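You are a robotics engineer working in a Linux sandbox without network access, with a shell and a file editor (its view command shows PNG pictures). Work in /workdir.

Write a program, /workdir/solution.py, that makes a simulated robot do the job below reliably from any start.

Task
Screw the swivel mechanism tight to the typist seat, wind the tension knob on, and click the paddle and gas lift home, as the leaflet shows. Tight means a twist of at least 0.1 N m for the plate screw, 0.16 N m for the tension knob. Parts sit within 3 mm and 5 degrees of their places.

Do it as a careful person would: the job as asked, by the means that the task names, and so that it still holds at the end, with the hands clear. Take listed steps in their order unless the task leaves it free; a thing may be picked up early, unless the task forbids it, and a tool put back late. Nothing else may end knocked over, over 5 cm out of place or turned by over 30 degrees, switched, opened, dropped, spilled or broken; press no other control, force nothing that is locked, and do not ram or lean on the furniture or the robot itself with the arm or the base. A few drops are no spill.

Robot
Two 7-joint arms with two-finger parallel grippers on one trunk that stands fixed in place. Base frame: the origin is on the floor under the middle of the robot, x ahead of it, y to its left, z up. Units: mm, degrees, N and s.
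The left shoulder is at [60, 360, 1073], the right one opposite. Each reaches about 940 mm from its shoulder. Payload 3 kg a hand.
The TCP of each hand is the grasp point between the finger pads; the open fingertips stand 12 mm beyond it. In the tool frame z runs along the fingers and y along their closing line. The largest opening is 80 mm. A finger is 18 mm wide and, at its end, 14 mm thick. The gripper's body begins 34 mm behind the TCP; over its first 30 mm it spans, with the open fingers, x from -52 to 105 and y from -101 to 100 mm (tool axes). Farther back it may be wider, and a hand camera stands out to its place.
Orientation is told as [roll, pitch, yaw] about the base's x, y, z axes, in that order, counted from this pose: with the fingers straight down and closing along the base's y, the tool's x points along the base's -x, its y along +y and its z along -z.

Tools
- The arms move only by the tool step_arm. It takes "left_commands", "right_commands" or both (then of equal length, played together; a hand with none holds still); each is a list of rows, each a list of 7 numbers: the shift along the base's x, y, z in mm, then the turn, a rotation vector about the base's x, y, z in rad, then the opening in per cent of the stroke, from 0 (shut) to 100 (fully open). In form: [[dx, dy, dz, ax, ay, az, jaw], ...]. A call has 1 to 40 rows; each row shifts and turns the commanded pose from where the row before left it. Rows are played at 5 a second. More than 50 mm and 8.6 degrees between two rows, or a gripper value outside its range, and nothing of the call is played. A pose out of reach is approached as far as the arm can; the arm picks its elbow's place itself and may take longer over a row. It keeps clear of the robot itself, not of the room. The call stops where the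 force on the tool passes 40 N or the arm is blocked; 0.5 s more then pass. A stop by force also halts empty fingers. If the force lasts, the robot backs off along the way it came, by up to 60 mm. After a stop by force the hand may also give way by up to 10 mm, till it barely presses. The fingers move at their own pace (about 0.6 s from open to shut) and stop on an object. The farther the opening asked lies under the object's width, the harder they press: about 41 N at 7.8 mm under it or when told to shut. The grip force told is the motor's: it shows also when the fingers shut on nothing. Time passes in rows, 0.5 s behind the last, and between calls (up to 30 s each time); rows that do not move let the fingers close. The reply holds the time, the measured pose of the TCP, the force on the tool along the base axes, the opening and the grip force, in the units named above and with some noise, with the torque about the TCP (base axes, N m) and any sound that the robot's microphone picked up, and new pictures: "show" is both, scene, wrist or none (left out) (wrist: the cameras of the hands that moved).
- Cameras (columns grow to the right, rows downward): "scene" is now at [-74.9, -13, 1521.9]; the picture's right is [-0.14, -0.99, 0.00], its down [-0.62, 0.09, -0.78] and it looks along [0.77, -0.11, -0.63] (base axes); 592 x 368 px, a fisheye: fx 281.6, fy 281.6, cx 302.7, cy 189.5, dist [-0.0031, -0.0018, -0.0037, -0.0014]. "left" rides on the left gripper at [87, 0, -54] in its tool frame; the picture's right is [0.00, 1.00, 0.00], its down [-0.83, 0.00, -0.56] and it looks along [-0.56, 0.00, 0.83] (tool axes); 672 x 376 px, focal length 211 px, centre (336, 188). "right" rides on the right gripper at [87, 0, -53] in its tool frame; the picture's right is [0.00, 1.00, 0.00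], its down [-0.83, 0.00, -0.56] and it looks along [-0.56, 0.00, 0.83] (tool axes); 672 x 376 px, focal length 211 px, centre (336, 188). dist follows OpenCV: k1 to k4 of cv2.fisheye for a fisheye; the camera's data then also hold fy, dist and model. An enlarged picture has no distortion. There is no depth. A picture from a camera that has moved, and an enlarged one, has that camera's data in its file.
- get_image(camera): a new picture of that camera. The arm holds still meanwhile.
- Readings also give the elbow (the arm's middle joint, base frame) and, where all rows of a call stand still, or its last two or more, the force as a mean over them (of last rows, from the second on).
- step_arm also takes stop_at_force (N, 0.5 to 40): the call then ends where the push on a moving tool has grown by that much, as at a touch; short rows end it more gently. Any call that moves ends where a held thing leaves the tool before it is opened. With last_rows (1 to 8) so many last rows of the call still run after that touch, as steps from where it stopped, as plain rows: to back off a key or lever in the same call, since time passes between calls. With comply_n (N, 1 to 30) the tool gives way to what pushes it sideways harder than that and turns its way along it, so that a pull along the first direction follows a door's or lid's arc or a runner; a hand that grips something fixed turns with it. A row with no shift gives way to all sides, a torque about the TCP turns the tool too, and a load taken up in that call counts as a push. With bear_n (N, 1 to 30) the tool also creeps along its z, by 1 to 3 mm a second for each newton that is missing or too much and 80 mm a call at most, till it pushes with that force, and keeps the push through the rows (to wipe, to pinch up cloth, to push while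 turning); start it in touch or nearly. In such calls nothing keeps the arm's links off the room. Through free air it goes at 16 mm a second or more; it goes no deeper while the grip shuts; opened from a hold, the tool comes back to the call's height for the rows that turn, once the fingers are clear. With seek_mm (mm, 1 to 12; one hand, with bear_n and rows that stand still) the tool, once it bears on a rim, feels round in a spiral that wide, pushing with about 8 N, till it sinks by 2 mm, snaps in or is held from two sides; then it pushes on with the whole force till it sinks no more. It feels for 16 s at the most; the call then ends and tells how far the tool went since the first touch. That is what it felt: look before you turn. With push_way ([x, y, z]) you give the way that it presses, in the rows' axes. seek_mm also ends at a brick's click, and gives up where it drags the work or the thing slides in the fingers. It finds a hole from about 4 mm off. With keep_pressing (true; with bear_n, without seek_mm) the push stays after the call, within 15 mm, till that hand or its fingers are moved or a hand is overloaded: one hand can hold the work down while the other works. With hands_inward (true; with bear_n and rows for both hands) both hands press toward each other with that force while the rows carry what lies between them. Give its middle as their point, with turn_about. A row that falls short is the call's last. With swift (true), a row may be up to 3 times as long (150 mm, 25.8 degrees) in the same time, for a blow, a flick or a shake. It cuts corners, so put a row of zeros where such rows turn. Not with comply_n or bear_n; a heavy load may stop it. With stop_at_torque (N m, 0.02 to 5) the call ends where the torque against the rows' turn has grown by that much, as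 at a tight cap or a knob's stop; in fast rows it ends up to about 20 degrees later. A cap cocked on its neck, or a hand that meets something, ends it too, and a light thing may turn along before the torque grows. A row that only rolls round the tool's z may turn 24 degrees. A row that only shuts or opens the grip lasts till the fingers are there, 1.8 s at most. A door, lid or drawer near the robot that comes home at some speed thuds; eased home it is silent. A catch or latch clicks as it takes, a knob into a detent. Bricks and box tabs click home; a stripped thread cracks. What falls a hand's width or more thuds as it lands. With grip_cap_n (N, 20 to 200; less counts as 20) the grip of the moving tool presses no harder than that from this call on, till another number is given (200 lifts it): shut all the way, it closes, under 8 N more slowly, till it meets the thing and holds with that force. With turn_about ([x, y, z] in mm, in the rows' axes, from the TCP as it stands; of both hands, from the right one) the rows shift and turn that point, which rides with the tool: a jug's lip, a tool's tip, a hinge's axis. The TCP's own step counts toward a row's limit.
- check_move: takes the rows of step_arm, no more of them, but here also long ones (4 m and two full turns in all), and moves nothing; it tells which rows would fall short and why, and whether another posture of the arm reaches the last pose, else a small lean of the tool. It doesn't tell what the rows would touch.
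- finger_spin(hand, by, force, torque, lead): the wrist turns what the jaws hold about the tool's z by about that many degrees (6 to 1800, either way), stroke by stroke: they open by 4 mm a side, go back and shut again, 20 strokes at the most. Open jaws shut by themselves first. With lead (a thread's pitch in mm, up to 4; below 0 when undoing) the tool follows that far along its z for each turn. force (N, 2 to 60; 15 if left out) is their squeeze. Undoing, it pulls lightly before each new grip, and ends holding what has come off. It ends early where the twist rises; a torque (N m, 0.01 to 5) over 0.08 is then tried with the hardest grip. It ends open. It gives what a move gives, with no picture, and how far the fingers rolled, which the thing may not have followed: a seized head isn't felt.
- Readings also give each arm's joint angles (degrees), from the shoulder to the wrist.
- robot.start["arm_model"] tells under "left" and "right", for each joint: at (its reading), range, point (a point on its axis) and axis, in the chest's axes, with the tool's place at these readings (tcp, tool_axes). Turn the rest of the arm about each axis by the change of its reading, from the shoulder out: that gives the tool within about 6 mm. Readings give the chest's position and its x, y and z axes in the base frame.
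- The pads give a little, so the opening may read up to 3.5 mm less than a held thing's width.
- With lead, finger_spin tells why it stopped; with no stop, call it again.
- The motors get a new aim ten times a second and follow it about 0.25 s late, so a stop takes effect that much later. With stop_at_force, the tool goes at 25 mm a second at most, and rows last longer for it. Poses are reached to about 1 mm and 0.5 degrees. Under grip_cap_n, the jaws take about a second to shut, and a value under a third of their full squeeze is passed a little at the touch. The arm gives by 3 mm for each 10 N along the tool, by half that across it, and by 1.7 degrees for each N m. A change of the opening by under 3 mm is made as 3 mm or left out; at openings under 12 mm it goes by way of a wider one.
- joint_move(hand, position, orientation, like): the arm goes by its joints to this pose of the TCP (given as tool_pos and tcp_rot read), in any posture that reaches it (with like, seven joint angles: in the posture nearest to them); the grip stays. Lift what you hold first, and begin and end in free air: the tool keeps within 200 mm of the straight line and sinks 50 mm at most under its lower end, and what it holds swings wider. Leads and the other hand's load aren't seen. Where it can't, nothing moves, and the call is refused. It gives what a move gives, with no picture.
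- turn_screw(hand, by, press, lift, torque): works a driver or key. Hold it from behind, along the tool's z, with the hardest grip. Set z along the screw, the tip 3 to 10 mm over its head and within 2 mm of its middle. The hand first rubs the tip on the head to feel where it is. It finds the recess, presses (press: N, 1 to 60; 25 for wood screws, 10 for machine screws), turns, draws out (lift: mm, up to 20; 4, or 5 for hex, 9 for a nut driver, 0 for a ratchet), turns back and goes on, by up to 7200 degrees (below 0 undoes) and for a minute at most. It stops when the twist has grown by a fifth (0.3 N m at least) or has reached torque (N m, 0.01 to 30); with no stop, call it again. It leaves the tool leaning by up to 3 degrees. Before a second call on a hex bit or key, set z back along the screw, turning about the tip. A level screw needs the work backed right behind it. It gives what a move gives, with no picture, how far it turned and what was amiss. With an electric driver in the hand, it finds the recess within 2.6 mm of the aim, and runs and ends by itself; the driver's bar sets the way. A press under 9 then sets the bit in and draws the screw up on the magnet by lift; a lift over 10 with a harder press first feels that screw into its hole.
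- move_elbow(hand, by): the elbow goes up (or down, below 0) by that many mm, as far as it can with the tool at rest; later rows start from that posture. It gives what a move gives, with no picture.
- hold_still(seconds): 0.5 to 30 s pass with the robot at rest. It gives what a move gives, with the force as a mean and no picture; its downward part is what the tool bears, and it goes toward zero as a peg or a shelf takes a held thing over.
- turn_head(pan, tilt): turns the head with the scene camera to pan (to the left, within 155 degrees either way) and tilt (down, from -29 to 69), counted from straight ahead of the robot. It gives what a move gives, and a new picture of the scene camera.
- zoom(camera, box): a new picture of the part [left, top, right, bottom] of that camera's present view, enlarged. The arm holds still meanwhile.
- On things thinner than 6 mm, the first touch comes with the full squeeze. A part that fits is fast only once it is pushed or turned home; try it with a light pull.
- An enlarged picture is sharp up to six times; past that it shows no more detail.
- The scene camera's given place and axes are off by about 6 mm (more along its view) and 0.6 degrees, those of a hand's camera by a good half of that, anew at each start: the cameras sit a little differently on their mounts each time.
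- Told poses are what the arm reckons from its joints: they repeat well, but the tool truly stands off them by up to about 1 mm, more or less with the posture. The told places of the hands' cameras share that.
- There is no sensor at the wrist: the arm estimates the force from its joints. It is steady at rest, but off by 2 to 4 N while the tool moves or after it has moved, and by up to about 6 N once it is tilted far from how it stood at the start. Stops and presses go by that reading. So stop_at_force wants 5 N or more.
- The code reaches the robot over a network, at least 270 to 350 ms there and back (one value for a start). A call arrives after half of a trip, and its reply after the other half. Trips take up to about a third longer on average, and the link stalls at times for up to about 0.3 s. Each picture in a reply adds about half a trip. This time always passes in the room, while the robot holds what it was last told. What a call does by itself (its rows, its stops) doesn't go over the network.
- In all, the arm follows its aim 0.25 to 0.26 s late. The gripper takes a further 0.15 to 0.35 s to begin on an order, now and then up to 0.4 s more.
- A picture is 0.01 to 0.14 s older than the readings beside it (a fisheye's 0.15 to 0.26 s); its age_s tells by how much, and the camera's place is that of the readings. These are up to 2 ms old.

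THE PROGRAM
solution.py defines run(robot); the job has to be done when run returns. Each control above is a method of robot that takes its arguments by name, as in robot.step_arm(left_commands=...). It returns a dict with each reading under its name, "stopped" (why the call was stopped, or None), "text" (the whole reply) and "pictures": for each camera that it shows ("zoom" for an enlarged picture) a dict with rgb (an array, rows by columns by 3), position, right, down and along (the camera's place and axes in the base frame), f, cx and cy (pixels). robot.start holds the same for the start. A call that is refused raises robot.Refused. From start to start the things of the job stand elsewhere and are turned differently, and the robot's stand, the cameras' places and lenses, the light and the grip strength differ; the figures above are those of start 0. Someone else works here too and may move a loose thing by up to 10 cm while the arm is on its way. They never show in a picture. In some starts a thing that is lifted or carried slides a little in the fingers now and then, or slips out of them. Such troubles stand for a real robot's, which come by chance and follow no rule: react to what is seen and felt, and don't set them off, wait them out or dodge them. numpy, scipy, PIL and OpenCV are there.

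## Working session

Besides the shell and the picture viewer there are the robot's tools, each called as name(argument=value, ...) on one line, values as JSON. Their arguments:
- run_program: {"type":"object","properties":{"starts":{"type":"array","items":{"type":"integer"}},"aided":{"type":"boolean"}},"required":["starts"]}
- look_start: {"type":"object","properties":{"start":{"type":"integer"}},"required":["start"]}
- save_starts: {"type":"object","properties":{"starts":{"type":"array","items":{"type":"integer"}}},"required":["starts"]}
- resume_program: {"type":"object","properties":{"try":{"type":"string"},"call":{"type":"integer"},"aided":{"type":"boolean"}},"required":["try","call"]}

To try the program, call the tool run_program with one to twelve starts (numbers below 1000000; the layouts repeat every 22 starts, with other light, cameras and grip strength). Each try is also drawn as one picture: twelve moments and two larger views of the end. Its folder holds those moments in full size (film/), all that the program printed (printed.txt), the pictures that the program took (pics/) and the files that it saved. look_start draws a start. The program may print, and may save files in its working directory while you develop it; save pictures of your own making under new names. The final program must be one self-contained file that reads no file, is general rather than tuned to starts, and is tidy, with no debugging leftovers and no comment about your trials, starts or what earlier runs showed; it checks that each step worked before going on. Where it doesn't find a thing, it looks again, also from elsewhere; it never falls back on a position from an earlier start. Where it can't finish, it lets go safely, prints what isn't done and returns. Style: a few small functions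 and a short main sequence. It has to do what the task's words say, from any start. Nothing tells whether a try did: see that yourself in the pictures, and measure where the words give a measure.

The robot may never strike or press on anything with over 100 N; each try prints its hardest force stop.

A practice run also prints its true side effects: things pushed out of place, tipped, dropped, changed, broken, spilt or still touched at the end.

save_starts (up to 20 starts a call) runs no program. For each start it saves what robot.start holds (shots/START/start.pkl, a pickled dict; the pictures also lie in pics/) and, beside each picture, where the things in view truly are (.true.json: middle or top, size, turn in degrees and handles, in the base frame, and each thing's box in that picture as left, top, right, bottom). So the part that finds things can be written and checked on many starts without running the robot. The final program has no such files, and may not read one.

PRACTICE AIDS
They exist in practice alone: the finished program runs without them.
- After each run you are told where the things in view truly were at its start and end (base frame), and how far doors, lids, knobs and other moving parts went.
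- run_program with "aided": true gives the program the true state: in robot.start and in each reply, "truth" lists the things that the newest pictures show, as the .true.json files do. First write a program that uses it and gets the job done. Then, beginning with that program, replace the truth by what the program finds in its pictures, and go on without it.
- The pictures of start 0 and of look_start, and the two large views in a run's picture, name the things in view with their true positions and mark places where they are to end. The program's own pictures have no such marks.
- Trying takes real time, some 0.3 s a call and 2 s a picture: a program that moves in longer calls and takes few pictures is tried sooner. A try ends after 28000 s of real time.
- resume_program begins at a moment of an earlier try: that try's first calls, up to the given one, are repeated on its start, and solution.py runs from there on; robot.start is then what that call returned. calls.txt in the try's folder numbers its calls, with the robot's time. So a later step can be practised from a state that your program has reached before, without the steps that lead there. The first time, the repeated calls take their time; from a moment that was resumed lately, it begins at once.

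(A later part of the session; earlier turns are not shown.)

```bash
cd /workdir && cat src/g_handle.py src/h_steps.py
```

```text
# ---------------------------------------------------------------- taking things up and putting them down

# pose: the tool in the part's frame; opening: before the fingers shut; widths: the least and most they then read
Grip = namedtuple('Grip', 'pose opening widths cost')
LEANS = (0, 15, -15, 25, -25, 35, -35, 45, -45)


def low_grip(thing, point, floor, depth, yaw, lean):
    """The tool in the thing's frame, with the point so deep along the fingers and their ends just over the floor."""
    hand = hand_at((0, 0, 0), yaw, lean)
    x, y, _ = apply(thing.pose, point) - apply(hand, [depth * np.clip(lean / 35, -0.7, 0.7), 0, depth])
    return inverse(thing.pose) @ shift(x, y, floor + 0.3 - apply(hand, fingers(0))[:, 2].min()) @ hand


def grips_across(lift, places, width):
    """The ways to take the lying gas lift at places along its axis, where it has a width."""
    return [Grip(inverse(lift.pose) @ level(*apply(lift.pose, along * UP), bearing(lift.pose[:3, 2]) + flip)
                 @ turn('XY', 180 + roll, lean) @ shift(z=-rise), width + 14, (width - 5, width + 3),
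                 abs(along) / 2 + abs(lean) / 5 + abs(roll) / 4 + rise / 2)
            for along, flip, lean, roll, rise in product(places, (0, 180), (0, 15, -15, 30, -30), range(-16, 17, 8), (0, 5))]


def grips_from_above(thing, floor):
    """The ways to take a resting thing; a screw may have to be taken askew, or from the plate."""
    part, yaw = thing.part, yaw_of(thing.pose)
    if part is SCREW:
        rises = (0, PLATE + MARGIN) if floor > BENCH_HEIGHT + SEAT_HEIGHT / 2 else (0,)
        return [Grip(low_grip(thing, [0, 0, -min(abs(off), 50) / 12], floor + rise, 8.5, yaw + off + flip, lean),
                     22 + abs(off) / 12, (4, 20), abs(off) / 2 + abs(lean) / 8 + 3 * rise)
                for off, flip, lean, rise in product(range(-85, 91, 5), (0, 180), range(-45, 41, 5), rises)]
    if part is KNOB:
        return [Grip(low_grip(thing, [0, 0, 0], floor + rise, depth, side, lean), 58, (36, 44), abs(lean) / 2 + depth)
                for side, lean, (rise, depth) in product(range(0, 360, 20), LEANS + (-55,), ((3, 0), (12, 8)))]
    if part is PADDLE:
        holds = ((0, 17, 90, 2), (0, 20, 0, 13), (56, 42, 90, 1))
        return [Grip(low_grip(thing, [0, y, 0], floor + rise, 3, yaw + side + flip, lean), width + 16,
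                     (width - 4, width + 4), abs(lean) / 3 + rise + y / 5)
                for (y, width, side, rise), flip, lean in product(holds, (0, 180), LEANS)]
    if part is MECHANISM:
        return [Grip(hand_at(SOCKET - [0, 0, 12], side, lean), 66, (33, 40), abs(lean) / 2 - abs(side % 180 - 90) / 6)
                for side, lean in product(range(0, 360, 15), LEANS[:5])]
    if thing.pose[2, 2] > 0.9:
        return [Grip(hand_at((0, 0, 62 + abs(lean) / 10), side, lean), 72, (44, 52), abs(lean) / 2)
                for side, lean in product(range(0, 360, 20), LEANS[:5])]
    if thing.pose[2, 2] < -0.9:
        return [Grip(hand_at((0, 0, 0), side, lean), 72, (46, 52), 0)
                for side, lean in product(range(0, 360, 20), (90, -90))]
    return grips_across(thing, (0, 12, -12, 24, -24), 50)


def grips_to_tumble(thing, floor):
    """The ways to take a knob or a paddle across its x axis, with the hand leaning far."""
    width, heights = (40, (8, 13.5, 19)) if thing.part is KNOB else (17, (4, 8))
    return [Grip(inverse(thing.pose) @ hand_at(apply(thing.pose, height * UP), yaw_of(thing.pose) + side, lean),
                 width + 16, (width - 4, width + 4), abs(abs(lean) - 45) / 5)
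            for height, side, lean in product(heights, (90, -90), range(-55, 56, 5))]


def ease(scene, arm, thing, pose, opening):
    """How well the hand can work at a pose: by the room around it and by the ranges of the arm."""
    around = scene.walls(thing, at(pose))
    return -max(15 - room(around, arm, pose, opening), 0) ** 2 / 8 - max(abs(arm.split(pose)[1]) - 60, 0) / 20 \
        - max(arm.overreach(pose) + 30, 0) / 5


def choose(scene, arm, thing, grips, goals, *but):
    """The best grip, and the best goal for it, that leave the hand free at both ends; or None."""
    here, there = scene.solids(*but), scene.solids(thing)
    grips = sorted((grip._replace(cost=grip.cost + scene.whim()) for grip in grips), key=lambda grip: grip.cost)
    grips = islice((grip for grip in grips if free(here, arm, thing.pose @ grip.pose, grip.opening)), 40)
    for grip in sorted(grips, key=lambda grip: grip.cost - ease(scene, arm, thing, thing.pose @ grip.pose, grip.opening)):
        fits = [(ease(scene, arm, thing, goal @ grip.pose, grip.opening) - cost, goal)
                for goal, cost in goals if free(there, arm, goal @ grip.pose, grip.opening)]
        for _, goal in sorted(fits, key=lambda fit: -fit[0])[:6]:
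            if can_visit(scene, arm, thing.pose @ grip.pose, goal @ grip.pose):
                return grip, goal
    return None


def close_on(arm, thing, grip):
    """Come down on the thing from behind the grip, and grip it; for a screw the fingers feel for the floor."""
    hand = shift(z=3 * (thing.part is SCREW)) @ thing.pose @ grip.pose
    if arm.feel(hand, force=12, step=4):
        raise Trouble(f'the fingers met something beside the {thing.part.name}')
    if thing.part is SCREW:
        arm.feel(shift(z=-6) @ hand)
    if not grip.widths[0] < arm.grip(0) < grip.widths[1]:
        raise Trouble(f'the fingers missed the {thing.part.name}')
    arm.load, arm.held = thing, inverse(grip.pose)
    arm.move(shift(z=4) @ arm.aim, step=4)


def take(scene, arm, thing, grip):
    """Look at the thing once more from just behind the grip, or from above if it is hidden there; take it up."""
    part, was, arm.opening = thing.part, thing.pose, grip.opening
    travel(scene, arm, backed(was @ grip.pose))
    view = arm.shoot(at(was), extent(part) + 10)
    seen = match_shape(view, part, [spun(was, yaw) for yaw in (0, -6, 6)], 8 * part.grain)
    if seen and seen[0][0] > 0.7 * sure(scene, thing, at(was)):
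        thing.pose = refined(view, part, was if part is KNOB else seen[0][1])
    elif inspect(scene, arm, thing, at(was)) and apart(thing.pose, was, np.vstack(part.pieces)) < 6:
        travel(scene, arm, backed(thing.pose @ grip.pose))
    else:
        raise Trouble(f'the {part.name} is no longer where it was')
    close_on(arm, thing, grip)
    arm.move(backed(arm.aim), step=8)


def let_go(arm, opening):
    """Open the fingers and draw them back."""
    if arm.load:
        arm.load.pose, arm.load = arm.pose @ arm.held, None
    arm.grip(opening)
    arm.move(backed(arm.aim), step=10)


def sight(scene, arm, hand, mark, pose):
    """Come over a pose of the hand and look at a mark under it, if need be past the load; gives where the mark is."""
    for rise, aside in ((40, 0), (40, 45), (40, -45), (70, 0), (25, 0)):
        travel(scene, arm, arm.drawn_in(shift(z=rise) @ hand @ shift(y=aside)))
        point = shape_in(arm.shoot(at(pose), extent(mark) + 12), mark, pose, 8)
        if point is not None:
            if aside:
                travel(scene, arm, arm.drawn_in(shift(z=rise) @ hand))
            return point
    raise Trouble(f'the place for the {arm.load.part.name} was not seen')


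def mate(arm, hand, tip, least, most, widths):
    """Lower the load from the pose at which its tip meets a hole or a pin; if it lands on the rim, it feels around."""
    arm.settle(shift(z=7) @ hand, apply(arm.held, tip))
    arm.feel(shift(z=-most) @ hand)
    for width in widths:
        if hand[2, 3] - arm.pose[2, 3] < least:
            arm.bear(8, seek_mm=width)
            arm.ease()
    if hand[2, 3] - arm.pose[2, 3] < least:
        raise Trouble(f'the {arm.load.part.name} did not go into its place')


def put(scene, arm, goal):
    """Set the load down at a pose and let it go; gives the pose of the hand as it opened."""
    thing, hand = arm.load, goal @ inverse(arm.held)
    travel(scene, arm, shift(z=6) @ backed(hand))
    if not arm.feel(shift(z=8) @ hand, force=8, step=5):
        arm.settle(shift(z=5) @ hand)
        arm.feel(shift(z=0.8) @ hand, force=8, step=2)
    hand = arm.pose
    let_go(arm, arm.width + 14)
    thing.pose = goal
    return hand


def pick(scene, arm, thing, goals, grips=grips_from_above):
    """Take a resting thing up for one of the goals, each a pose with its cost; gives that goal, or None."""
    choice = choose(scene, arm, thing, grips(thing, scene.floor(arm, at(thing.pose))[2]), goals)
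    if choice is None:
        return None
    take(scene, arm, thing, choice[0])
    return choice[1]


def carry(scene, arm, thing, goals, grips=grips_from_above):
    """Move a resting thing to one of the goals; tells whether the hand found a way."""
    goal = pick(scene, arm, thing, goals, grips)
    if goal is not None:
        put(scene, arm, goal)
    return goal is not None


def turns_at(pose):
    return [(spun(pose, yaw), 0) for yaw in range(0, 360, 15)]


def resting_places(scene, arm, thing, keep_off=(), rest=None):
    """Poses at which the thing can rest with room around it, each with its cost; the nearest come first."""
    rest = shift(*-scene.floor(arm, at(thing.pose))) @ thing.pose if rest is None else rest
    spare = 25 if thing.part is MECHANISM else 10
    cloud = np.vstack([piece.mean(0) + share * (piece[::3] - piece.mean(0))
                       for piece in thing.part.pieces for share in (1, 0.6, 0.2)])
    for step in sorted(product(range(-400, 401, 20), repeat=2), key=lambda step: np.hypot(*step)):
        spot = scene.floor(arm, at(thing.pose)[:2] + step)
        on_seat, on_bench = scene.inside(spot)
        if on_seat > extent(thing.part) + 15 or (on_seat < 0 and on_bench > np.clip(extent(thing.part), 35, 85)):
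            solids = scene.walls(thing, spot) + list(keep_off)
            poses = (level(*spot, yaw) @ rest for yaw in range(0, 360, 15 if thing.part is LIFT else 45))
            yield from ((pose, np.hypot(*step) / 20) for pose in poses if gap(solids, apply(pose, cloud)).min() > spare)


def tumble(scene, arm, thing, rest):
    """Set a knob or a paddle down in another way than it lies; a knob that stands may be gripped from any side."""
    places, was = list(islice(resting_places(scene, arm, thing, rest=rest), 240))[::3], thing.pose
    for yaw in (0, 90, 45, 135) if thing.part is KNOB and abs(was[2, 2]) > 0.9 else (0,):
        thing.pose = spun(was, yaw)
        if carry(scene, arm, thing, places, grips_to_tumble):
            return True
    return False


def drag(scene, arm, thing):
    """Press shut fingers on a thing that no grip can take where it lies, and draw it nearer and into the open."""
    points, solids = apply(thing.pose, np.vstack(thing.part.pieces)), scene.solids(thing)
    top, walls = points[points[:, 2] > points[:, 2].max() - 1.5].mean(0), scene.walls(thing)
    pulls = [pull for pull in ring(35, 0, count=16) if max(scene.inside(top + pull)) > 20
             and all(gap(walls, points + share * pull).min() > -1 for share in (0.2, 0.5, 1))]
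    pulls.sort(key=lambda pull: scene.whim() - min(gap(walls, points + pull).min(), 25)
               + max(length(top + pull - arm.shoulder) - 800, 0))
    offsets = np.r_[[[0, 0, 0]], ring(13 if thing.part is KNOB else 5, 0, count=8)]
    for pull, lean, offset, yaw in product(pulls[:4], LEANS, offsets, range(0, 360, 30)):
        ends = apply(hand_at((0, 0, 0), yaw, lean), fingers(0))
        hand = hand_at(top + offset - ends[ends[:, 2] < ends[:, 2].min() + 0.5].mean(0), yaw, lean)
        if all(free(solids, arm, shift(*share * pull) @ hand, 0) for share in (0, 0.5, 1)):
            arm.opening = 0
            travel(scene, arm, backed(hand))
            arm.move(arm.drawn_in(shift(z=6) @ hand), step=8)
            if arm.feel(shift(z=-4) @ hand):
                arm.press(8, arm.path(arm.aim, shift(*pull) @ arm.aim, 3))
                thing.pose = shift(*pull) @ thing.pose
            let_go(arm, 0)
            return True
    return False


def drag_lift(scene, arm):
    """Draw the lying gas lift, by the end of its rod, to where the fingers get round its middle."""
    lift, solids = scene.lift, scene.solids(scene.lift)
    end, grips = shift(*apply(lift.pose, LIFT_TIP + 10 * UP)), grips_across(lift, (0, 12, -12), 50)[::3]
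    skin, goals = lathe(*((25 if z > -45 else 14, z) for z in range(-116, 74, 9))), []
    for move in product(range(-60, 61, 20), range(-60, 61, 20), [0], range(-30, 31, 10)):
        poses = [end @ level(*share * np.array(move)) @ inverse(end) @ lift.pose for share in (0.3, 0.6, 1)]
        if min(scene.inside(point)[1] for point in apply(poses[-1], [-60 * UP, 60 * UP])) > 20 \
                and all(gap(solids, apply(pose, skin) + 7 * UP).min() > 1 for pose in poses):
            ways = sum(free(solids, arm, poses[-1] @ grip.pose, grip.opening) for grip in grips)
            goals += [(poses[-1], length(move) / 20 - min(ways, 20))] if ways else []
    choice = choose(scene, arm, lift, grips_across(lift, (-95, -106), 27), goals)
    if choice is not None:
        grip, goal = choice
        arm.opening = grip.opening
        travel(scene, arm, backed(lift.pose @ grip.pose))
        close_on(arm, lift, grip)
        arm.move(shift(z=10) @ arm.aim, *(shift(z=rise) @ goal @ grip.pose for rise in (14, 3)), step=3)
        let_go(arm, grip.opening)


def fetch(scene, thing, goals, grips=grips_from_above):
    """Take a thing up for one of the goals; if no hand can, it is first put where one can. Gives arm and goal."""
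    for _ in range(4):
        near = scene.nearer(at(thing.pose))
        find(scene, near, thing)
        for arm in (near, scene.other(near)):
            goal = pick(scene, arm, thing, goals, grips)
            if goal is not None:
                return arm, goal
        solids, plain = scene.solids(thing), sorted(grips(thing, scene.floor(near, at(thing.pose))[2]), key=lambda grip: grip.cost)
        useful = [(arm, grip) for arm, grip in product(scene.arms, plain[:20])
                  if any(free(solids, arm, goal @ grip.pose, grip.opening) for goal, _ in goals)]
        handy = (place for place in resting_places(scene, near, thing)
                 if place[1] > 0 and any(free(solids, arm, place[0] @ grip.pose, grip.opening + 10) for arm, grip in useful))
        if not carry(scene, near, thing, list(islice(handy, 60))) and thing is scene.lift:
            drag_lift(scene, near)
    raise Trouble(f'no hand finds a way to bring the {thing.part.name} to its place')


def sink_lift(scene, mouth):
    """Stand the gas lift upright with its rod in the hole at a point."""
    arm, goal = fetch(scene, scene.lift, turns_at(shift(*mouth - LIFT_TIP - [0, 0, 30])))
    hand = shift(z=30) @ goal @ inverse(arm.held)
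    travel(scene, arm, shift(z=25) @ hand)
    mate(arm, hand, LIFT_TIP, 9, 14, (7, 12))
    arm.bear(10, rows=15)
    arm.ease()
    let_go(arm, 72)


def set_aside(scene, thing, keep_off):
    """Move a thing that is in the way to the nearest free place."""
    arm = scene.nearer(at(thing.pose))
    find(scene, arm, thing)
    if not carry(scene, arm, thing, list(islice(resting_places(scene, arm, thing, keep_off), 80))):
        if thing is not scene.lift:
            raise Trouble(f'no free place for the {thing.part.name}')
        sink_lift(scene, apply(scene.station, LIFT_STAND))


# ---------------------------------------------------------------- making ready

def level_grips(screw, floor):
    """The ways to take a lying screw by its head with the hand nearly in line with it."""
    return [Grip(low_grip(screw, [0, 0, 0], floor, 8.5, yaw_of(screw.pose) + 180, -lean), 22, (8, 12), -lean)
            for lean in (72, 66, 60)]


def lies_ready(scene, screw):
    """Whether the screw lies at the near edge of the seat, its head toward the robot."""
    seat, half = scene.squared_seat()
    pose = inverse(seat) @ screw.pose
    return abs(pose[0, 3] + half[0] - 30) < 12 and abs(pose[1, 3]) < 100 and abs(wrap(yaw_of(pose) - 180)) < 20


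def edge_places(scene, screw):
    """The free places for a screw along the near edge of the seat, clear of where the lever will be."""
    seat, half = scene.squared_seat()
    taken = [at(other.pose) for other in scene.screws if other is not screw and other.pose is not None]
    taken += [apply(scene.seat, TAB * [1, 1, 0])]
    poses = [(seat @ level(30 - half[0], y, 0, 180) @ SCREW.rests[0], abs(y) / 20) for y in (-84, -42, 0, 42, 84)]
    return [(pose, cost) for pose, cost in poses if length(np.subtract(taken, at(pose))).min() > 32]


def pinch(scene, pull):
    """Poses of both shut hands at the seat's sides from which they have room to pull it so far."""
    seat, half = scene.squared_seat()
    solids = scene.solids('seat')
    for ahead in (-60, -85, -30, 0, 30):
        hands = [[seat @ hand_at((ahead, arm.sign * (half[1] + 19), -10), yaw * arm.sign, lean)
                  for yaw, lean in ((-90, 0), (90, 0))] for arm in scene.arms]
        hands = [[pose for pose in poses if free(solids, arm, pose, 0) and all(
            arm.reaches(moved) and room(solids, arm, moved, 0) > MARGIN
            for share in np.linspace(0, 1.2, 8) for moved in [shift(*share * pull) @ pose])]
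            for arm, poses in zip(scene.arms, hands)]
        if all(hands):
            return [poses[0] for poses in hands]
    return None


def move_both(scene, step, rows, **options):
    """Shift both hands by so many equal steps, the first for the left hand and the second for the right."""
    commands = {}
    for arm, each in zip(scene.arms, step):
        commands.update(arm.commands(shift(*each * k) @ arm.aim for k in range(1, rows + 1)))
    stopped = scene.left.call('step_arm', **commands, **options)['stopped']
    for arm in scene.arms:
        arm.aim = arm.pose
    return stopped


def draw_seat(scene, hands, pull):
    """Press the seat between both hands and slide it."""
    for arm, pose in zip(scene.arms, hands):
        arm.opening = 0
        cross(scene, arm, pose)
    inward = np.array([[0, -1.0, 0], [0, 1.0, 0]]) @ scene.squared_seat()[0][:3, :3].T
    middle = (at(scene.left.pose) - at(scene.right.pose)) / 2
    press = dict(bear_n=25 if pull[0] else 8, hands_inward=True, turn_about=list(map(float, middle)))
    move_both(scene, 2 * inward, 5)
    move_both(scene, 0 * inward, 6, **press)
    rows = int(np.ceil(length(pull) / 5))
    stopped = move_both(scene, [pull / rows] * 2, rows, **press)
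    move_both(scene, -3 * inward, 6)
    move_both(scene, [np.array([0, 0, 15.0])] * 2, 5)
    scene.move_seat(shift(*pull * (0.5 if stopped else 0.9)) @ scene.seat)


def slide_seat(scene, goal):
    """Slide the seat's middle to a place, along one axis at a time; parts that are in the way are set aside."""
    fixed = apply(scene.station, np.vstack([FIXTURES[name] for name in ('rack', 'strip', 'block')]))
    for _ in range(8):
        pull = np.r_[goal - at(scene.seat)[:2], 0]
        pull *= abs(pull) == abs(pull).max()
        if length(pull) < 12:
            return
        seat, half = scene.squared_seat()
        body = box(*np.c_[-half - 6, half + 6], (-99, 0))
        swept = solid(seat, np.r_[body, box(*np.c_[-half, half], (0,)) + pull], 60)
        if scene.inside(goal)[1] < SAFE_ON_BENCH or gap([solid(shift(*pull) @ seat, body, 60)], fixed).min() < -14:
            break
        gaps = {thing: gap([swept], apply(thing.pose, np.vstack(thing.part.pieces))).min() for thing in scene.loose()}
        hands = pinch(scene, pull)
        if hands and min(gaps.values(), default=1) > 0:
            draw_seat(scene, hands, pull)
            find_seat(scene, scene.nearer(at(scene.seat)))
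        elif gaps:
            set_aside(scene, min(gaps, key=gaps.get), [(swept[0], swept[1] + [20, 50, 0], 0)])
    raise Trouble('the seat could not be moved')


def make_room(scene, screw):
    """Move what keeps the hand from a screw: a loose part, or else the seat."""
    if scene.inside(at(screw.pose))[0] > 0:
        raise Trouble('a screw lies on the seat where no hand can take it')
    arm = scene.nearer(at(screw.pose))
    grips = grips_from_above(screw, scene.floor(arm, at(screw.pose))[2])
    for thing in scene.loose():
        if gap(thing.solids(), at(screw.pose)) < 130 and choose(scene, arm, screw, grips, edge_places(scene, screw), thing):
            return set_aside(scene, thing, [solid(screw.pose, box(*[(-70, 70)] * 3))])
    seat, half = scene.squared_seat()
    spot = apply(inverse(seat), at(screw.pose))[:2]
    away = -np.sign(spot) * (abs(spot) - half == max(abs(spot) - half))
    slide_seat(scene, at(seat)[:2] + 30 * away)


def lay_ready(scene, screw, looker):
    """Bring a screw to the near edge of the seat; one that had to be taken or laid askew needs a second go."""
    find(scene, looker, screw)
    for _ in range(7):
        if lies_ready(scene, screw):
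            return
        places = edge_places(scene, screw)
        askew = [(spun(pose, yaw), cost) for pose, cost in places for yaw in range(30, 360, 30)]
        arms = sorted(scene.arms, key=lambda arm: length(at(screw.pose) - arm.shoulder) + 100 * arm.sign)
        for goals, arm in product((places, askew), arms):
            if carry(scene, arm, screw, goals):
                find(scene, arm, screw)
                break
        else:
            make_room(scene, screw)
    raise Trouble('a screw could not be laid ready')


def lay_screws(scene):
    find_seat(scene, scene.right)
    for screw in sorted(scene.screws, key=lambda screw: screw.pose is None):
        if screw.pose is None or not lies_ready(scene, screw):
            lay_ready(scene, screw, scene.right if screw.pose is None else scene.nearer(at(screw.pose)))


def bring_seat_near(scene):
    """Slide the seat to where the arms reach all of its holes."""
    find_seat(scene, scene.nearer(at(scene.seat)))
    (x, y), (rack_x, rack_y) = at(scene.seat)[:2], at(scene.station)[:2]
    slide_seat(scene, np.minimum((x, y), (max(655, rack_x - 174), max(70, rack_y + 245))))
```

```bash
cd /workdir && cat src/i_assemble.py src/j_finish.py src/k_main.py
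```

```text
# ---------------------------------------------------------------- the steps of the leaflet

def peer(scene, arm, k):
    """Look straight down at a hole of the plate.

    Gives whether a screw is in it, and where the hole and the insert's bore are seen (or None), on the seat's level.
    A screw's head stands for both.
    """
    foot = apply(scene.mechanism.pose, HOLES[k])
    view = look(scene, arm, foot + PLATE * UP, 14)

    def seen(shape, near, height, reach):
        point = shape_in(view, shape, shift(*near + height * UP), reach)
        return None if point is None else point - height * UP
    head = seen(circle(5.25, 0.55), foot, PLATE + HEAD_OVER_PLATE + 2, 10)
    if head is not None:
        return True, head, head
    hole = seen(circle(4.2), foot, PLATE, 5)
    return False, hole, None if hole is None else seen(circle(2.8, 0.4), hole, -6, 3)


def misfit(scene, arm):
    """Measure plate and seat through the holes; gives how far a hole is from its insert at the worst."""
    _, holes, bores = zip(*(peer(scene, arm, k) for k in range(len(HOLES))))
    if any(hole is None for hole in holes):
        raise Trouble('a hole of the mechanism was not seen')
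    plate = scene.mechanism.pose = fit_level(HOLES, np.array(holes))
    pairs = [each for each in zip(HOLES, holes, bores) if each[2] is not None]
    if len(pairs) < 3 or apart(plate, scene.seat, HOLES) > 4.5:
        return np.inf
    pattern, holes, bores = np.swapaxes(pairs, 0, 1)
    scene.seat = fit_level(pattern, bores) @ inverse(fit_level(pattern, holes)) @ plate
    return apart(plate, scene.seat, HOLES)


def align(scene, arm, hand):
    """Grip the mechanism again at a pose of the hand and edge it over, till its holes lie over the inserts."""
    find(scene, arm, scene.mechanism)
    for allowed in np.linspace(1.0, 1.5, 7):
        if misfit(scene, arm) < allowed:
            scene.hold = inverse(scene.mechanism.pose) @ hand
            return
        arm.opening = 60
        travel(scene, arm, backed(hand))
        arm.move(shift(z=4) @ hand, step=8)
        arm.settle(hand)
        arm.grip(0)
        arm.settle(scene.seat @ inverse(scene.mechanism.pose) @ arm.pose)
        hand, scene.mechanism.pose = arm.pose, scene.seat
        let_go(arm, 60)
    raise Trouble('the holes of the mechanism did not come over the inserts')


def place_mechanism(scene):
    """Set the mechanism on the seat; after a try that failed it is first taken off again."""
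    arm, mechanism = scene.left, scene.mechanism
    find(scene, arm, mechanism)
    if scene.inside(at(mechanism.pose))[0] > 0:
        set_aside(scene, mechanism, [solid(scene.seat, SEAT * [1, 1, -1] - [0, 0, 9])])
    find_seat(scene, arm)
    if pick(scene, arm, mechanism, [(scene.seat, 0)]) is None:
        raise Trouble('the hand finds no way to bring the mechanism to the seat')
    align(scene, arm, put(scene, arm, scene.seat))
    mechanism.fitted = True


def head_in(view, pose, known, stiffness):
    """The pose of an upright screw by the bright ring on its head; its place is best known along one way."""
    top, eye = apply(pose, HEAD_TOP), at(view.pose)
    image, grid = view.plan(view.light(), top, 17, 0.2)
    spots = round_spots(image, 0.2, (3.4, 4.3), (4.7, 6)) * (abs(grid - top).max(2) < 11)
    if spots.max() < 0.25:
        raise Trouble('the head of a screw was not seen')
    ray = grid.reshape(-1, 3)[spots.argmax()] - eye
    start = eye + ray * ((top - eye) @ known) / (ray @ known)
    ways = np.c_[view.pose[:3, :2], ray / length(ray)]

    def place(x):
        return shift(*start - top + ways @ x[:3]) @ pose @ shift(*HEAD_TOP) @ turn('yx', *x[3:]) @ shift(*-HEAD_TOP)
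    return fit_outline(view, [ring(HEAD_RING, HEAD_TOP[2])], place, [0, 0, stiffness, 0.01, 0.01], (0.8, 0.5, 0.4), True)


def fetch_screw(scene, screw, k):
    """Take a screw that lies ready by its head, in line with the fingers; gives the arm and the pose to bring it to."""
    hole = apply(scene.mechanism.pose, HOLES[k] + PLATE * UP)
    near = scene.nearer(hole)
    for arm in (near, scene.other(near)):
        lay_ready(scene, screw, arm)
        goal = pick(scene, arm, screw, turns_at(shift(*hole - SCREW_TIP - 4.5 * UP)), level_grips)
        if goal is not None:
            return arm, goal
    raise Trouble('no hand finds a way to bring a screw to its hole')


def right_screw(scene, arm, screw, hole, head):
    """Close the fingers on a screw that leans in a hole, which sets it upright; gives the pose that it then has."""
    screw.pose, arm.opening = shift(*hole + 11 * UP), 2 * length((head - hole)[:2]) + 19
    for off, flip in product((0, 15, -15, 30, -30), (90, -90)):
        hand = hand_at(hole + (FINGERTIP + 9) * UP, bearing(head - hole) + off + flip)
        if free(scene.solids(screw), arm, hand):
            travel(scene, arm, backed(hand))
            close_on(arm, screw, Grip(inverse(screw.pose) @ hand, arm.opening, (4, 13), 0))
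            return screw.pose
    raise Trouble('the hand finds no way to a screw that leans')


def insert_screw(scene, arm, goal, k, offset):
    """Guide the held screw through a hole of the plate into the bore, which lies by an offset from it."""
    hole = shift(*apply(scene.mechanism.pose, HOLES[k] + PLATE * UP))
    aim = sight(scene, arm, goal @ inverse(arm.held), circle(4.2), hole) + 0.6 * offset
    guess = arm.pose @ arm.held
    held = inverse(arm.pose) @ head_in(arm.shoot(at(guess), 14), guess, arm.pose[:3, 0], 0.1)
    if abs(held[1, 3]) > 2.5 or held[2, 2] > -0.97:
        raise Trouble('the screw sits askew in the fingers')
    arm.held = held
    mate(arm, level(*aim - SCREW_TIP, yaw_of(goal)) @ inverse(held), SCREW_TIP, 5, 10, (2.5, 2))
    let_go(arm, 22)


def set_screw(scene, k):
    """See to it that a screw stands upright in a hole."""
    near = scene.nearer(apply(scene.seat, HOLES[k]))
    find_seat(scene, near)
    for _ in range(6):
        foot = apply(scene.mechanism.pose, HOLES[k])
        screw = min((each for each in scene.screws if not each.fitted), key=lambda each: length(at(each.pose) - foot))
        filled, hole, bore = peer(scene, near, k)
        if filled and length(hole - foot) < 3.5:
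            screw.pose, screw.fitted = shift(*hole + (PLATE + HEAD_OVER_PLATE) * UP), True
            return
        if filled:
            insert_screw(scene, near, right_screw(scene, near, screw, foot + PLATE * UP, hole), k, np.zeros(3))
        elif hole is None:
            lay_ready(scene, screw, near)
        else:
            scene.move_seat(shift(*hole - foot) @ scene.seat)
            if bore is None or length(bore - hole) > 1.8:
                find_seat(scene, scene.left)
                align(scene, scene.left, scene.mechanism.pose @ scene.hold)
                find_seat(scene, near)
                bore = hole
            insert_screw(scene, *fetch_screw(scene, screw, k), k, bore - hole)
    raise Trouble('the screw does not stand in its hole')


def set_screws(scene):
    for k in np.argsort(apply(scene.seat, HOLES)[:, 1]):
        if all(length(at(screw.pose) - apply(scene.seat, HOLES[k])) > 30 for screw in scene.screws if screw.fitted):
            set_screw(scene, k)


def take_driver(scene):
    """The driver is held leaning, so that the camera sees its bit past the way bar."""
    arm, driver = scene.right, scene.driver
    find_driver(scene)
    tips = [at(screw.pose) + 15 * UP for screw in scene.screws]
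    poses = [driver.pose] + [level(*tip - DRIVER_TIP, arm.outward(tip)) for tip in tips]
    for lean in (17, 21, 25, 30):
        grip = Grip(hand_at((0, 0, -16), 180, lean), 64, (39, 45), 0)
        if all(arm.reaches(shift(z=rise) @ pose @ grip.pose) for pose in poses for rise in (0, 110)):
            arm.opening = grip.opening
            travel(scene, arm, shift(z=45) @ driver.pose @ grip.pose)
            close_on(arm, driver, grip)
            return arm.move(shift(z=90) @ arm.aim, step=10)
    raise Trouble('the driver cannot be brought to all of the screws')


def find_bit(scene, arm):
    """Hold the driver over the plain wood of its rack and see where its bit ends; a slip turns it about the fingers."""
    travel(scene, arm, shift(0, 20, 95) @ scene.driver.pose @ inverse(arm.held))
    guess = arm.pose @ arm.held @ shift(*DRIVER_TIP)
    view = arm.shoot(at(guess), 30)
    tips = [at(pose) for score, pose in match_shape(view, BIT, [guess], 20) if score > BIT.sure]
    if not tips:
        raise Trouble('the bit of the driver was not seen')
    was, now = apply(inverse(arm.pose), [at(guess), min(tips, key=lambda tip: view.project(tip)[1])])
    arm.held = nudge(np.r_[0, 0, 0, np.degrees(np.cross(was, now)) / (was @ was)]) @ arm.held


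def drive(scene, screw):
    """Press the driver on a screw, harder and harder, till its clutch clicks; note how far the screw has gone down."""
    arm = scene.right
    find_bit(scene, arm)

    def hand(top):
        return level(*top - DRIVER_TIP, arm.outward(top)) @ inverse(arm.held)
    travel(scene, arm, shift(z=28) @ hand(at(screw.pose)))
    seen = head_in(arm.shoot(at(screw.pose), 16), screw.pose, UP, 3)
    scene.move_seat(shift(*(apply(seen, HEAD_TOP) - at(screw.pose))[:2]) @ scene.seat)
    on_top = hand(apply(screw.pose, HEAD_TOP))
    arm.settle(shift(z=8) @ on_top, apply(arm.held, DRIVER_TIP))
    arm.feel(shift(z=-9) @ on_top, force=5)
    scene.sounds.clear()
    for force in (13, 13, 16, 16, 19, 19):
        if not scene.heard('click'):
            arm.bear(force, rows=10)
    arm.ease()
    seated = arm.bench + SEAT_HEIGHT + PLATE + HEAD_SEATED
    screw.pose[2, 3] = np.clip(apply(arm.pose @ arm.held, DRIVER_TIP)[2] - HEAD_TOP[2] + RECESS, seated, screw.pose[2, 3])
    screw.fast = scene.heard('click') and screw.pose[2, 3] < seated + 2.5
    arm.move(shift(z=25) @ on_top, step=6)


def return_driver(scene):
    arm, mouth = scene.right, apply(scene.station, RACK_HOLE)
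    find_bit(scene, arm)
    hole = shape_in(arm.shoot(mouth, 20), circle(4.7), shift(*mouth), 12)
    if hole is None:
        raise Trouble('the hole in the rack was not seen')
    hand = shift(*hole - DRIVER_TIP) @ inverse(arm.held)
    mate(arm, hand, DRIVER_TIP, 45, 70, (3, 5))
    arm.load = None
    arm.grip(64)
    arm.move(shift(z=55) @ arm.aim, step=10)


def drive_screws(scene):
    if not all(screw.fast for screw in scene.screws):
        find_seat(scene, scene.right)
        take_driver(scene)
        for screw in scene.screws * 3:
            if not screw.fast:
                drive(scene, screw)
        return_driver(scene)
    if not all(screw.fast for screw in scene.screws):
        raise Trouble('a screw did not go down tight')


def bring_over(scene, thing, place, goals, grips, mark):
    """Bring a thing over the pin at a place, whose end looks like the mark; gives the arm and its pose as they meet."""
    arm, goal = fetch(scene, thing, goals, grips)
    end = sight(scene, arm, goal @ inverse(arm.held), mark, place)
    return arm, shift(*end - at(goal)) @ goal @ inverse(arm.held)


def touch_top(scene, thing):
    """Lay shut fingers on the top of a fitted part; gives the arm and how much higher than expected it is."""
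    top = apply(thing.pose, np.vstack(thing.part.pieces).max(0) * UP)
    arm, solids = scene.nearer(top), scene.solids(thing)
    arm.opening = 0
    for lean, yaw in product((0, 10, 20, 30), (180, 135, 225)):
        hand = hand_at(top, arm.outward(top) + yaw, lean) @ shift(z=-FINGERTIP)
        if free(solids, arm, hand) and arm.reaches(shift(z=20) @ hand):
            travel(scene, arm, shift(z=20) @ hand)
            if arm.feel(shift(z=-15) @ hand):
                return arm, arm.pose[2, 3] - hand[2, 3]
            break
    thing.fitted = False
    raise Trouble(f'the {thing.part.name} was not felt in its place')


def upright_grips(thing, floor):
    return [grip for grip in grips_from_above(thing, floor) if (thing.pose @ grip.pose)[2, 2] < -0.999]


def wind_knob(scene):
    """Set the knob on the stud, spin it till the twist rises, and feel that it has gone down."""
    knob = scene.knob
    find_seat(scene, scene.nearer(at(scene.seat)))
    stud = scene.mechanism.pose @ shift(*STUD)
    if not knob.fitted:
        arm, hand = bring_over(scene, knob, stud, turns_at(stud), upright_grips, circle(3))
        mate(arm, hand, (0, 0, 0), 1.5, 15, (5,))
        arm.load = None
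        for _ in range(7):
            knob.fitted = 'torque asked' in arm.use('finger_spin', by=1800, force=15, torque=0.3, lead=1.25)['text']
            if knob.fitted:
                break
        else:
            arm.load = knob
            raise Trouble('the knob did not catch its thread')
        knob.pose = stud @ shift(z=-KNOB_TRAVEL)
        let_go(arm, 58)
    arm, high = touch_top(scene, knob)
    let_go(arm, 0)
    if high > 5:
        raise Trouble('the knob is tight before it is down')


def press_home(scene, thing):
    """Press on the top of a part, harder and harder, till it snaps home."""
    arm, _ = touch_top(scene, thing)
    for force in (15, 22, 30):
        if not scene.heard('snap', 'click'):
            arm.bear(force)
    if not scene.heard('snap', 'click'):
        arm.feel(shift(z=-6) @ arm.aim, force=15, step=0.3)
    else:
        arm.ease()
    let_go(arm, 0)
    if not scene.heard('snap', 'click'):
        raise Trouble(f'the {thing.part.name} did not click home')


def side_grips(paddle, floor):
    return [grip for grip in grips_from_above(paddle, floor) if abs(grip.pose[0, 1]) > 0.9 and grip.pose[1, 3] < 20]


def fit_paddle(scene):
    paddle = scene.paddle
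    find_seat(scene, scene.nearer(at(scene.seat)))
    if not paddle.fitted:
        tab = scene.mechanism.pose @ shift(*TAB)
        arm, hand = bring_over(scene, paddle, tab, [(tab @ turn('z', -90), 0)], side_grips, TAB_END)
        mate(arm, hand, (0, 0, 0), 5, 25, (4,))
        arm.bear(10)
        arm.ease()
        if not 11 < hand[2, 3] - arm.pose[2, 3] < 23:
            raise Trouble('the paddle did not go on its tab')
        let_go(arm, 34)
        paddle.fitted = True
    press_home(scene, paddle)


def fit_lift(scene):
    if not scene.lift.fitted:
        find_seat(scene, scene.right)
        sink_lift(scene, apply(scene.mechanism.pose, SOCKET))
        scene.lift.fitted = True
    press_home(scene, scene.lift)


# ---------------------------------------------------------------- the main sequence

def recover(scene):
    """After trouble: note what has slipped out of a hand, draw the hand back, and put back what it still holds."""
    for arm in scene.arms:
        arm.aim = arm.pose
        if arm.load and arm.grip(0) < 2:
            arm.load.pose = shift(*scene.floor(arm, at(arm.pose @ arm.held))) @ arm.load.part.rests[0]
            arm.load = None
        if length(at(arm.pose) - at(arm.home)) > 20:
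            if not arm.load:
                arm.grip(min(arm.width + 10, STROKE) if arm.width > 2 else 0)
            with suppress(Trouble):
                arm.move(arm.drawn_in(shift(z=30) @ arm.aim if arm.load else backed(arm.aim, 30)), step=6)
        if arm.load is scene.driver:
            return_driver(scene)
        elif arm.load:
            put(scene, arm, arm.load.pose)


def attempt(scene, step):
    """Do a step, beginning it anew after trouble; tells whether it came out right."""
    scene.sounds.clear()
    for count in range(6):
        try:
            scene.retrying = count > 0
            if scene.retrying:
                recover(scene)
            step(scene)
            return True
        except Exception as trouble:
            print(f'{step.__name__}: {trouble}')
    return False


def stand_clear(scene):
    """Lower what a hand may still hold till it rests, let it go, and park both hands."""
    for arm in scene.arms:
        if arm.load:
            arm.feel(shift(z=-300) @ arm.aim, step=4)
            let_go(arm, min(arm.width + 14, STROKE))
        park(scene, arm)


STEPS = [('find the parts', survey), ('lay the screws ready', lay_screws), ('draw the seat near', bring_seat_near),
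         ('set the mechanism on the seat', place_mechanism), ('stand the screws in their holes', set_screws),
         ('drive the screws tight', drive_screws), ('wind the tension knob on', wind_knob),
         ('click the paddle home', fit_paddle), ('click the gas lift home', fit_lift)]


def run(robot):
    scene, steps = Scene(robot), list(STEPS)
    while steps and attempt(scene, steps[0][1]):
        steps.pop(0)
    if steps:
        attempt(scene, recover)
    attempt(scene, stand_clear)
    print('Not done: ' + '; '.join(words for words, _ in steps) if steps else 'The seat is assembled.')
```

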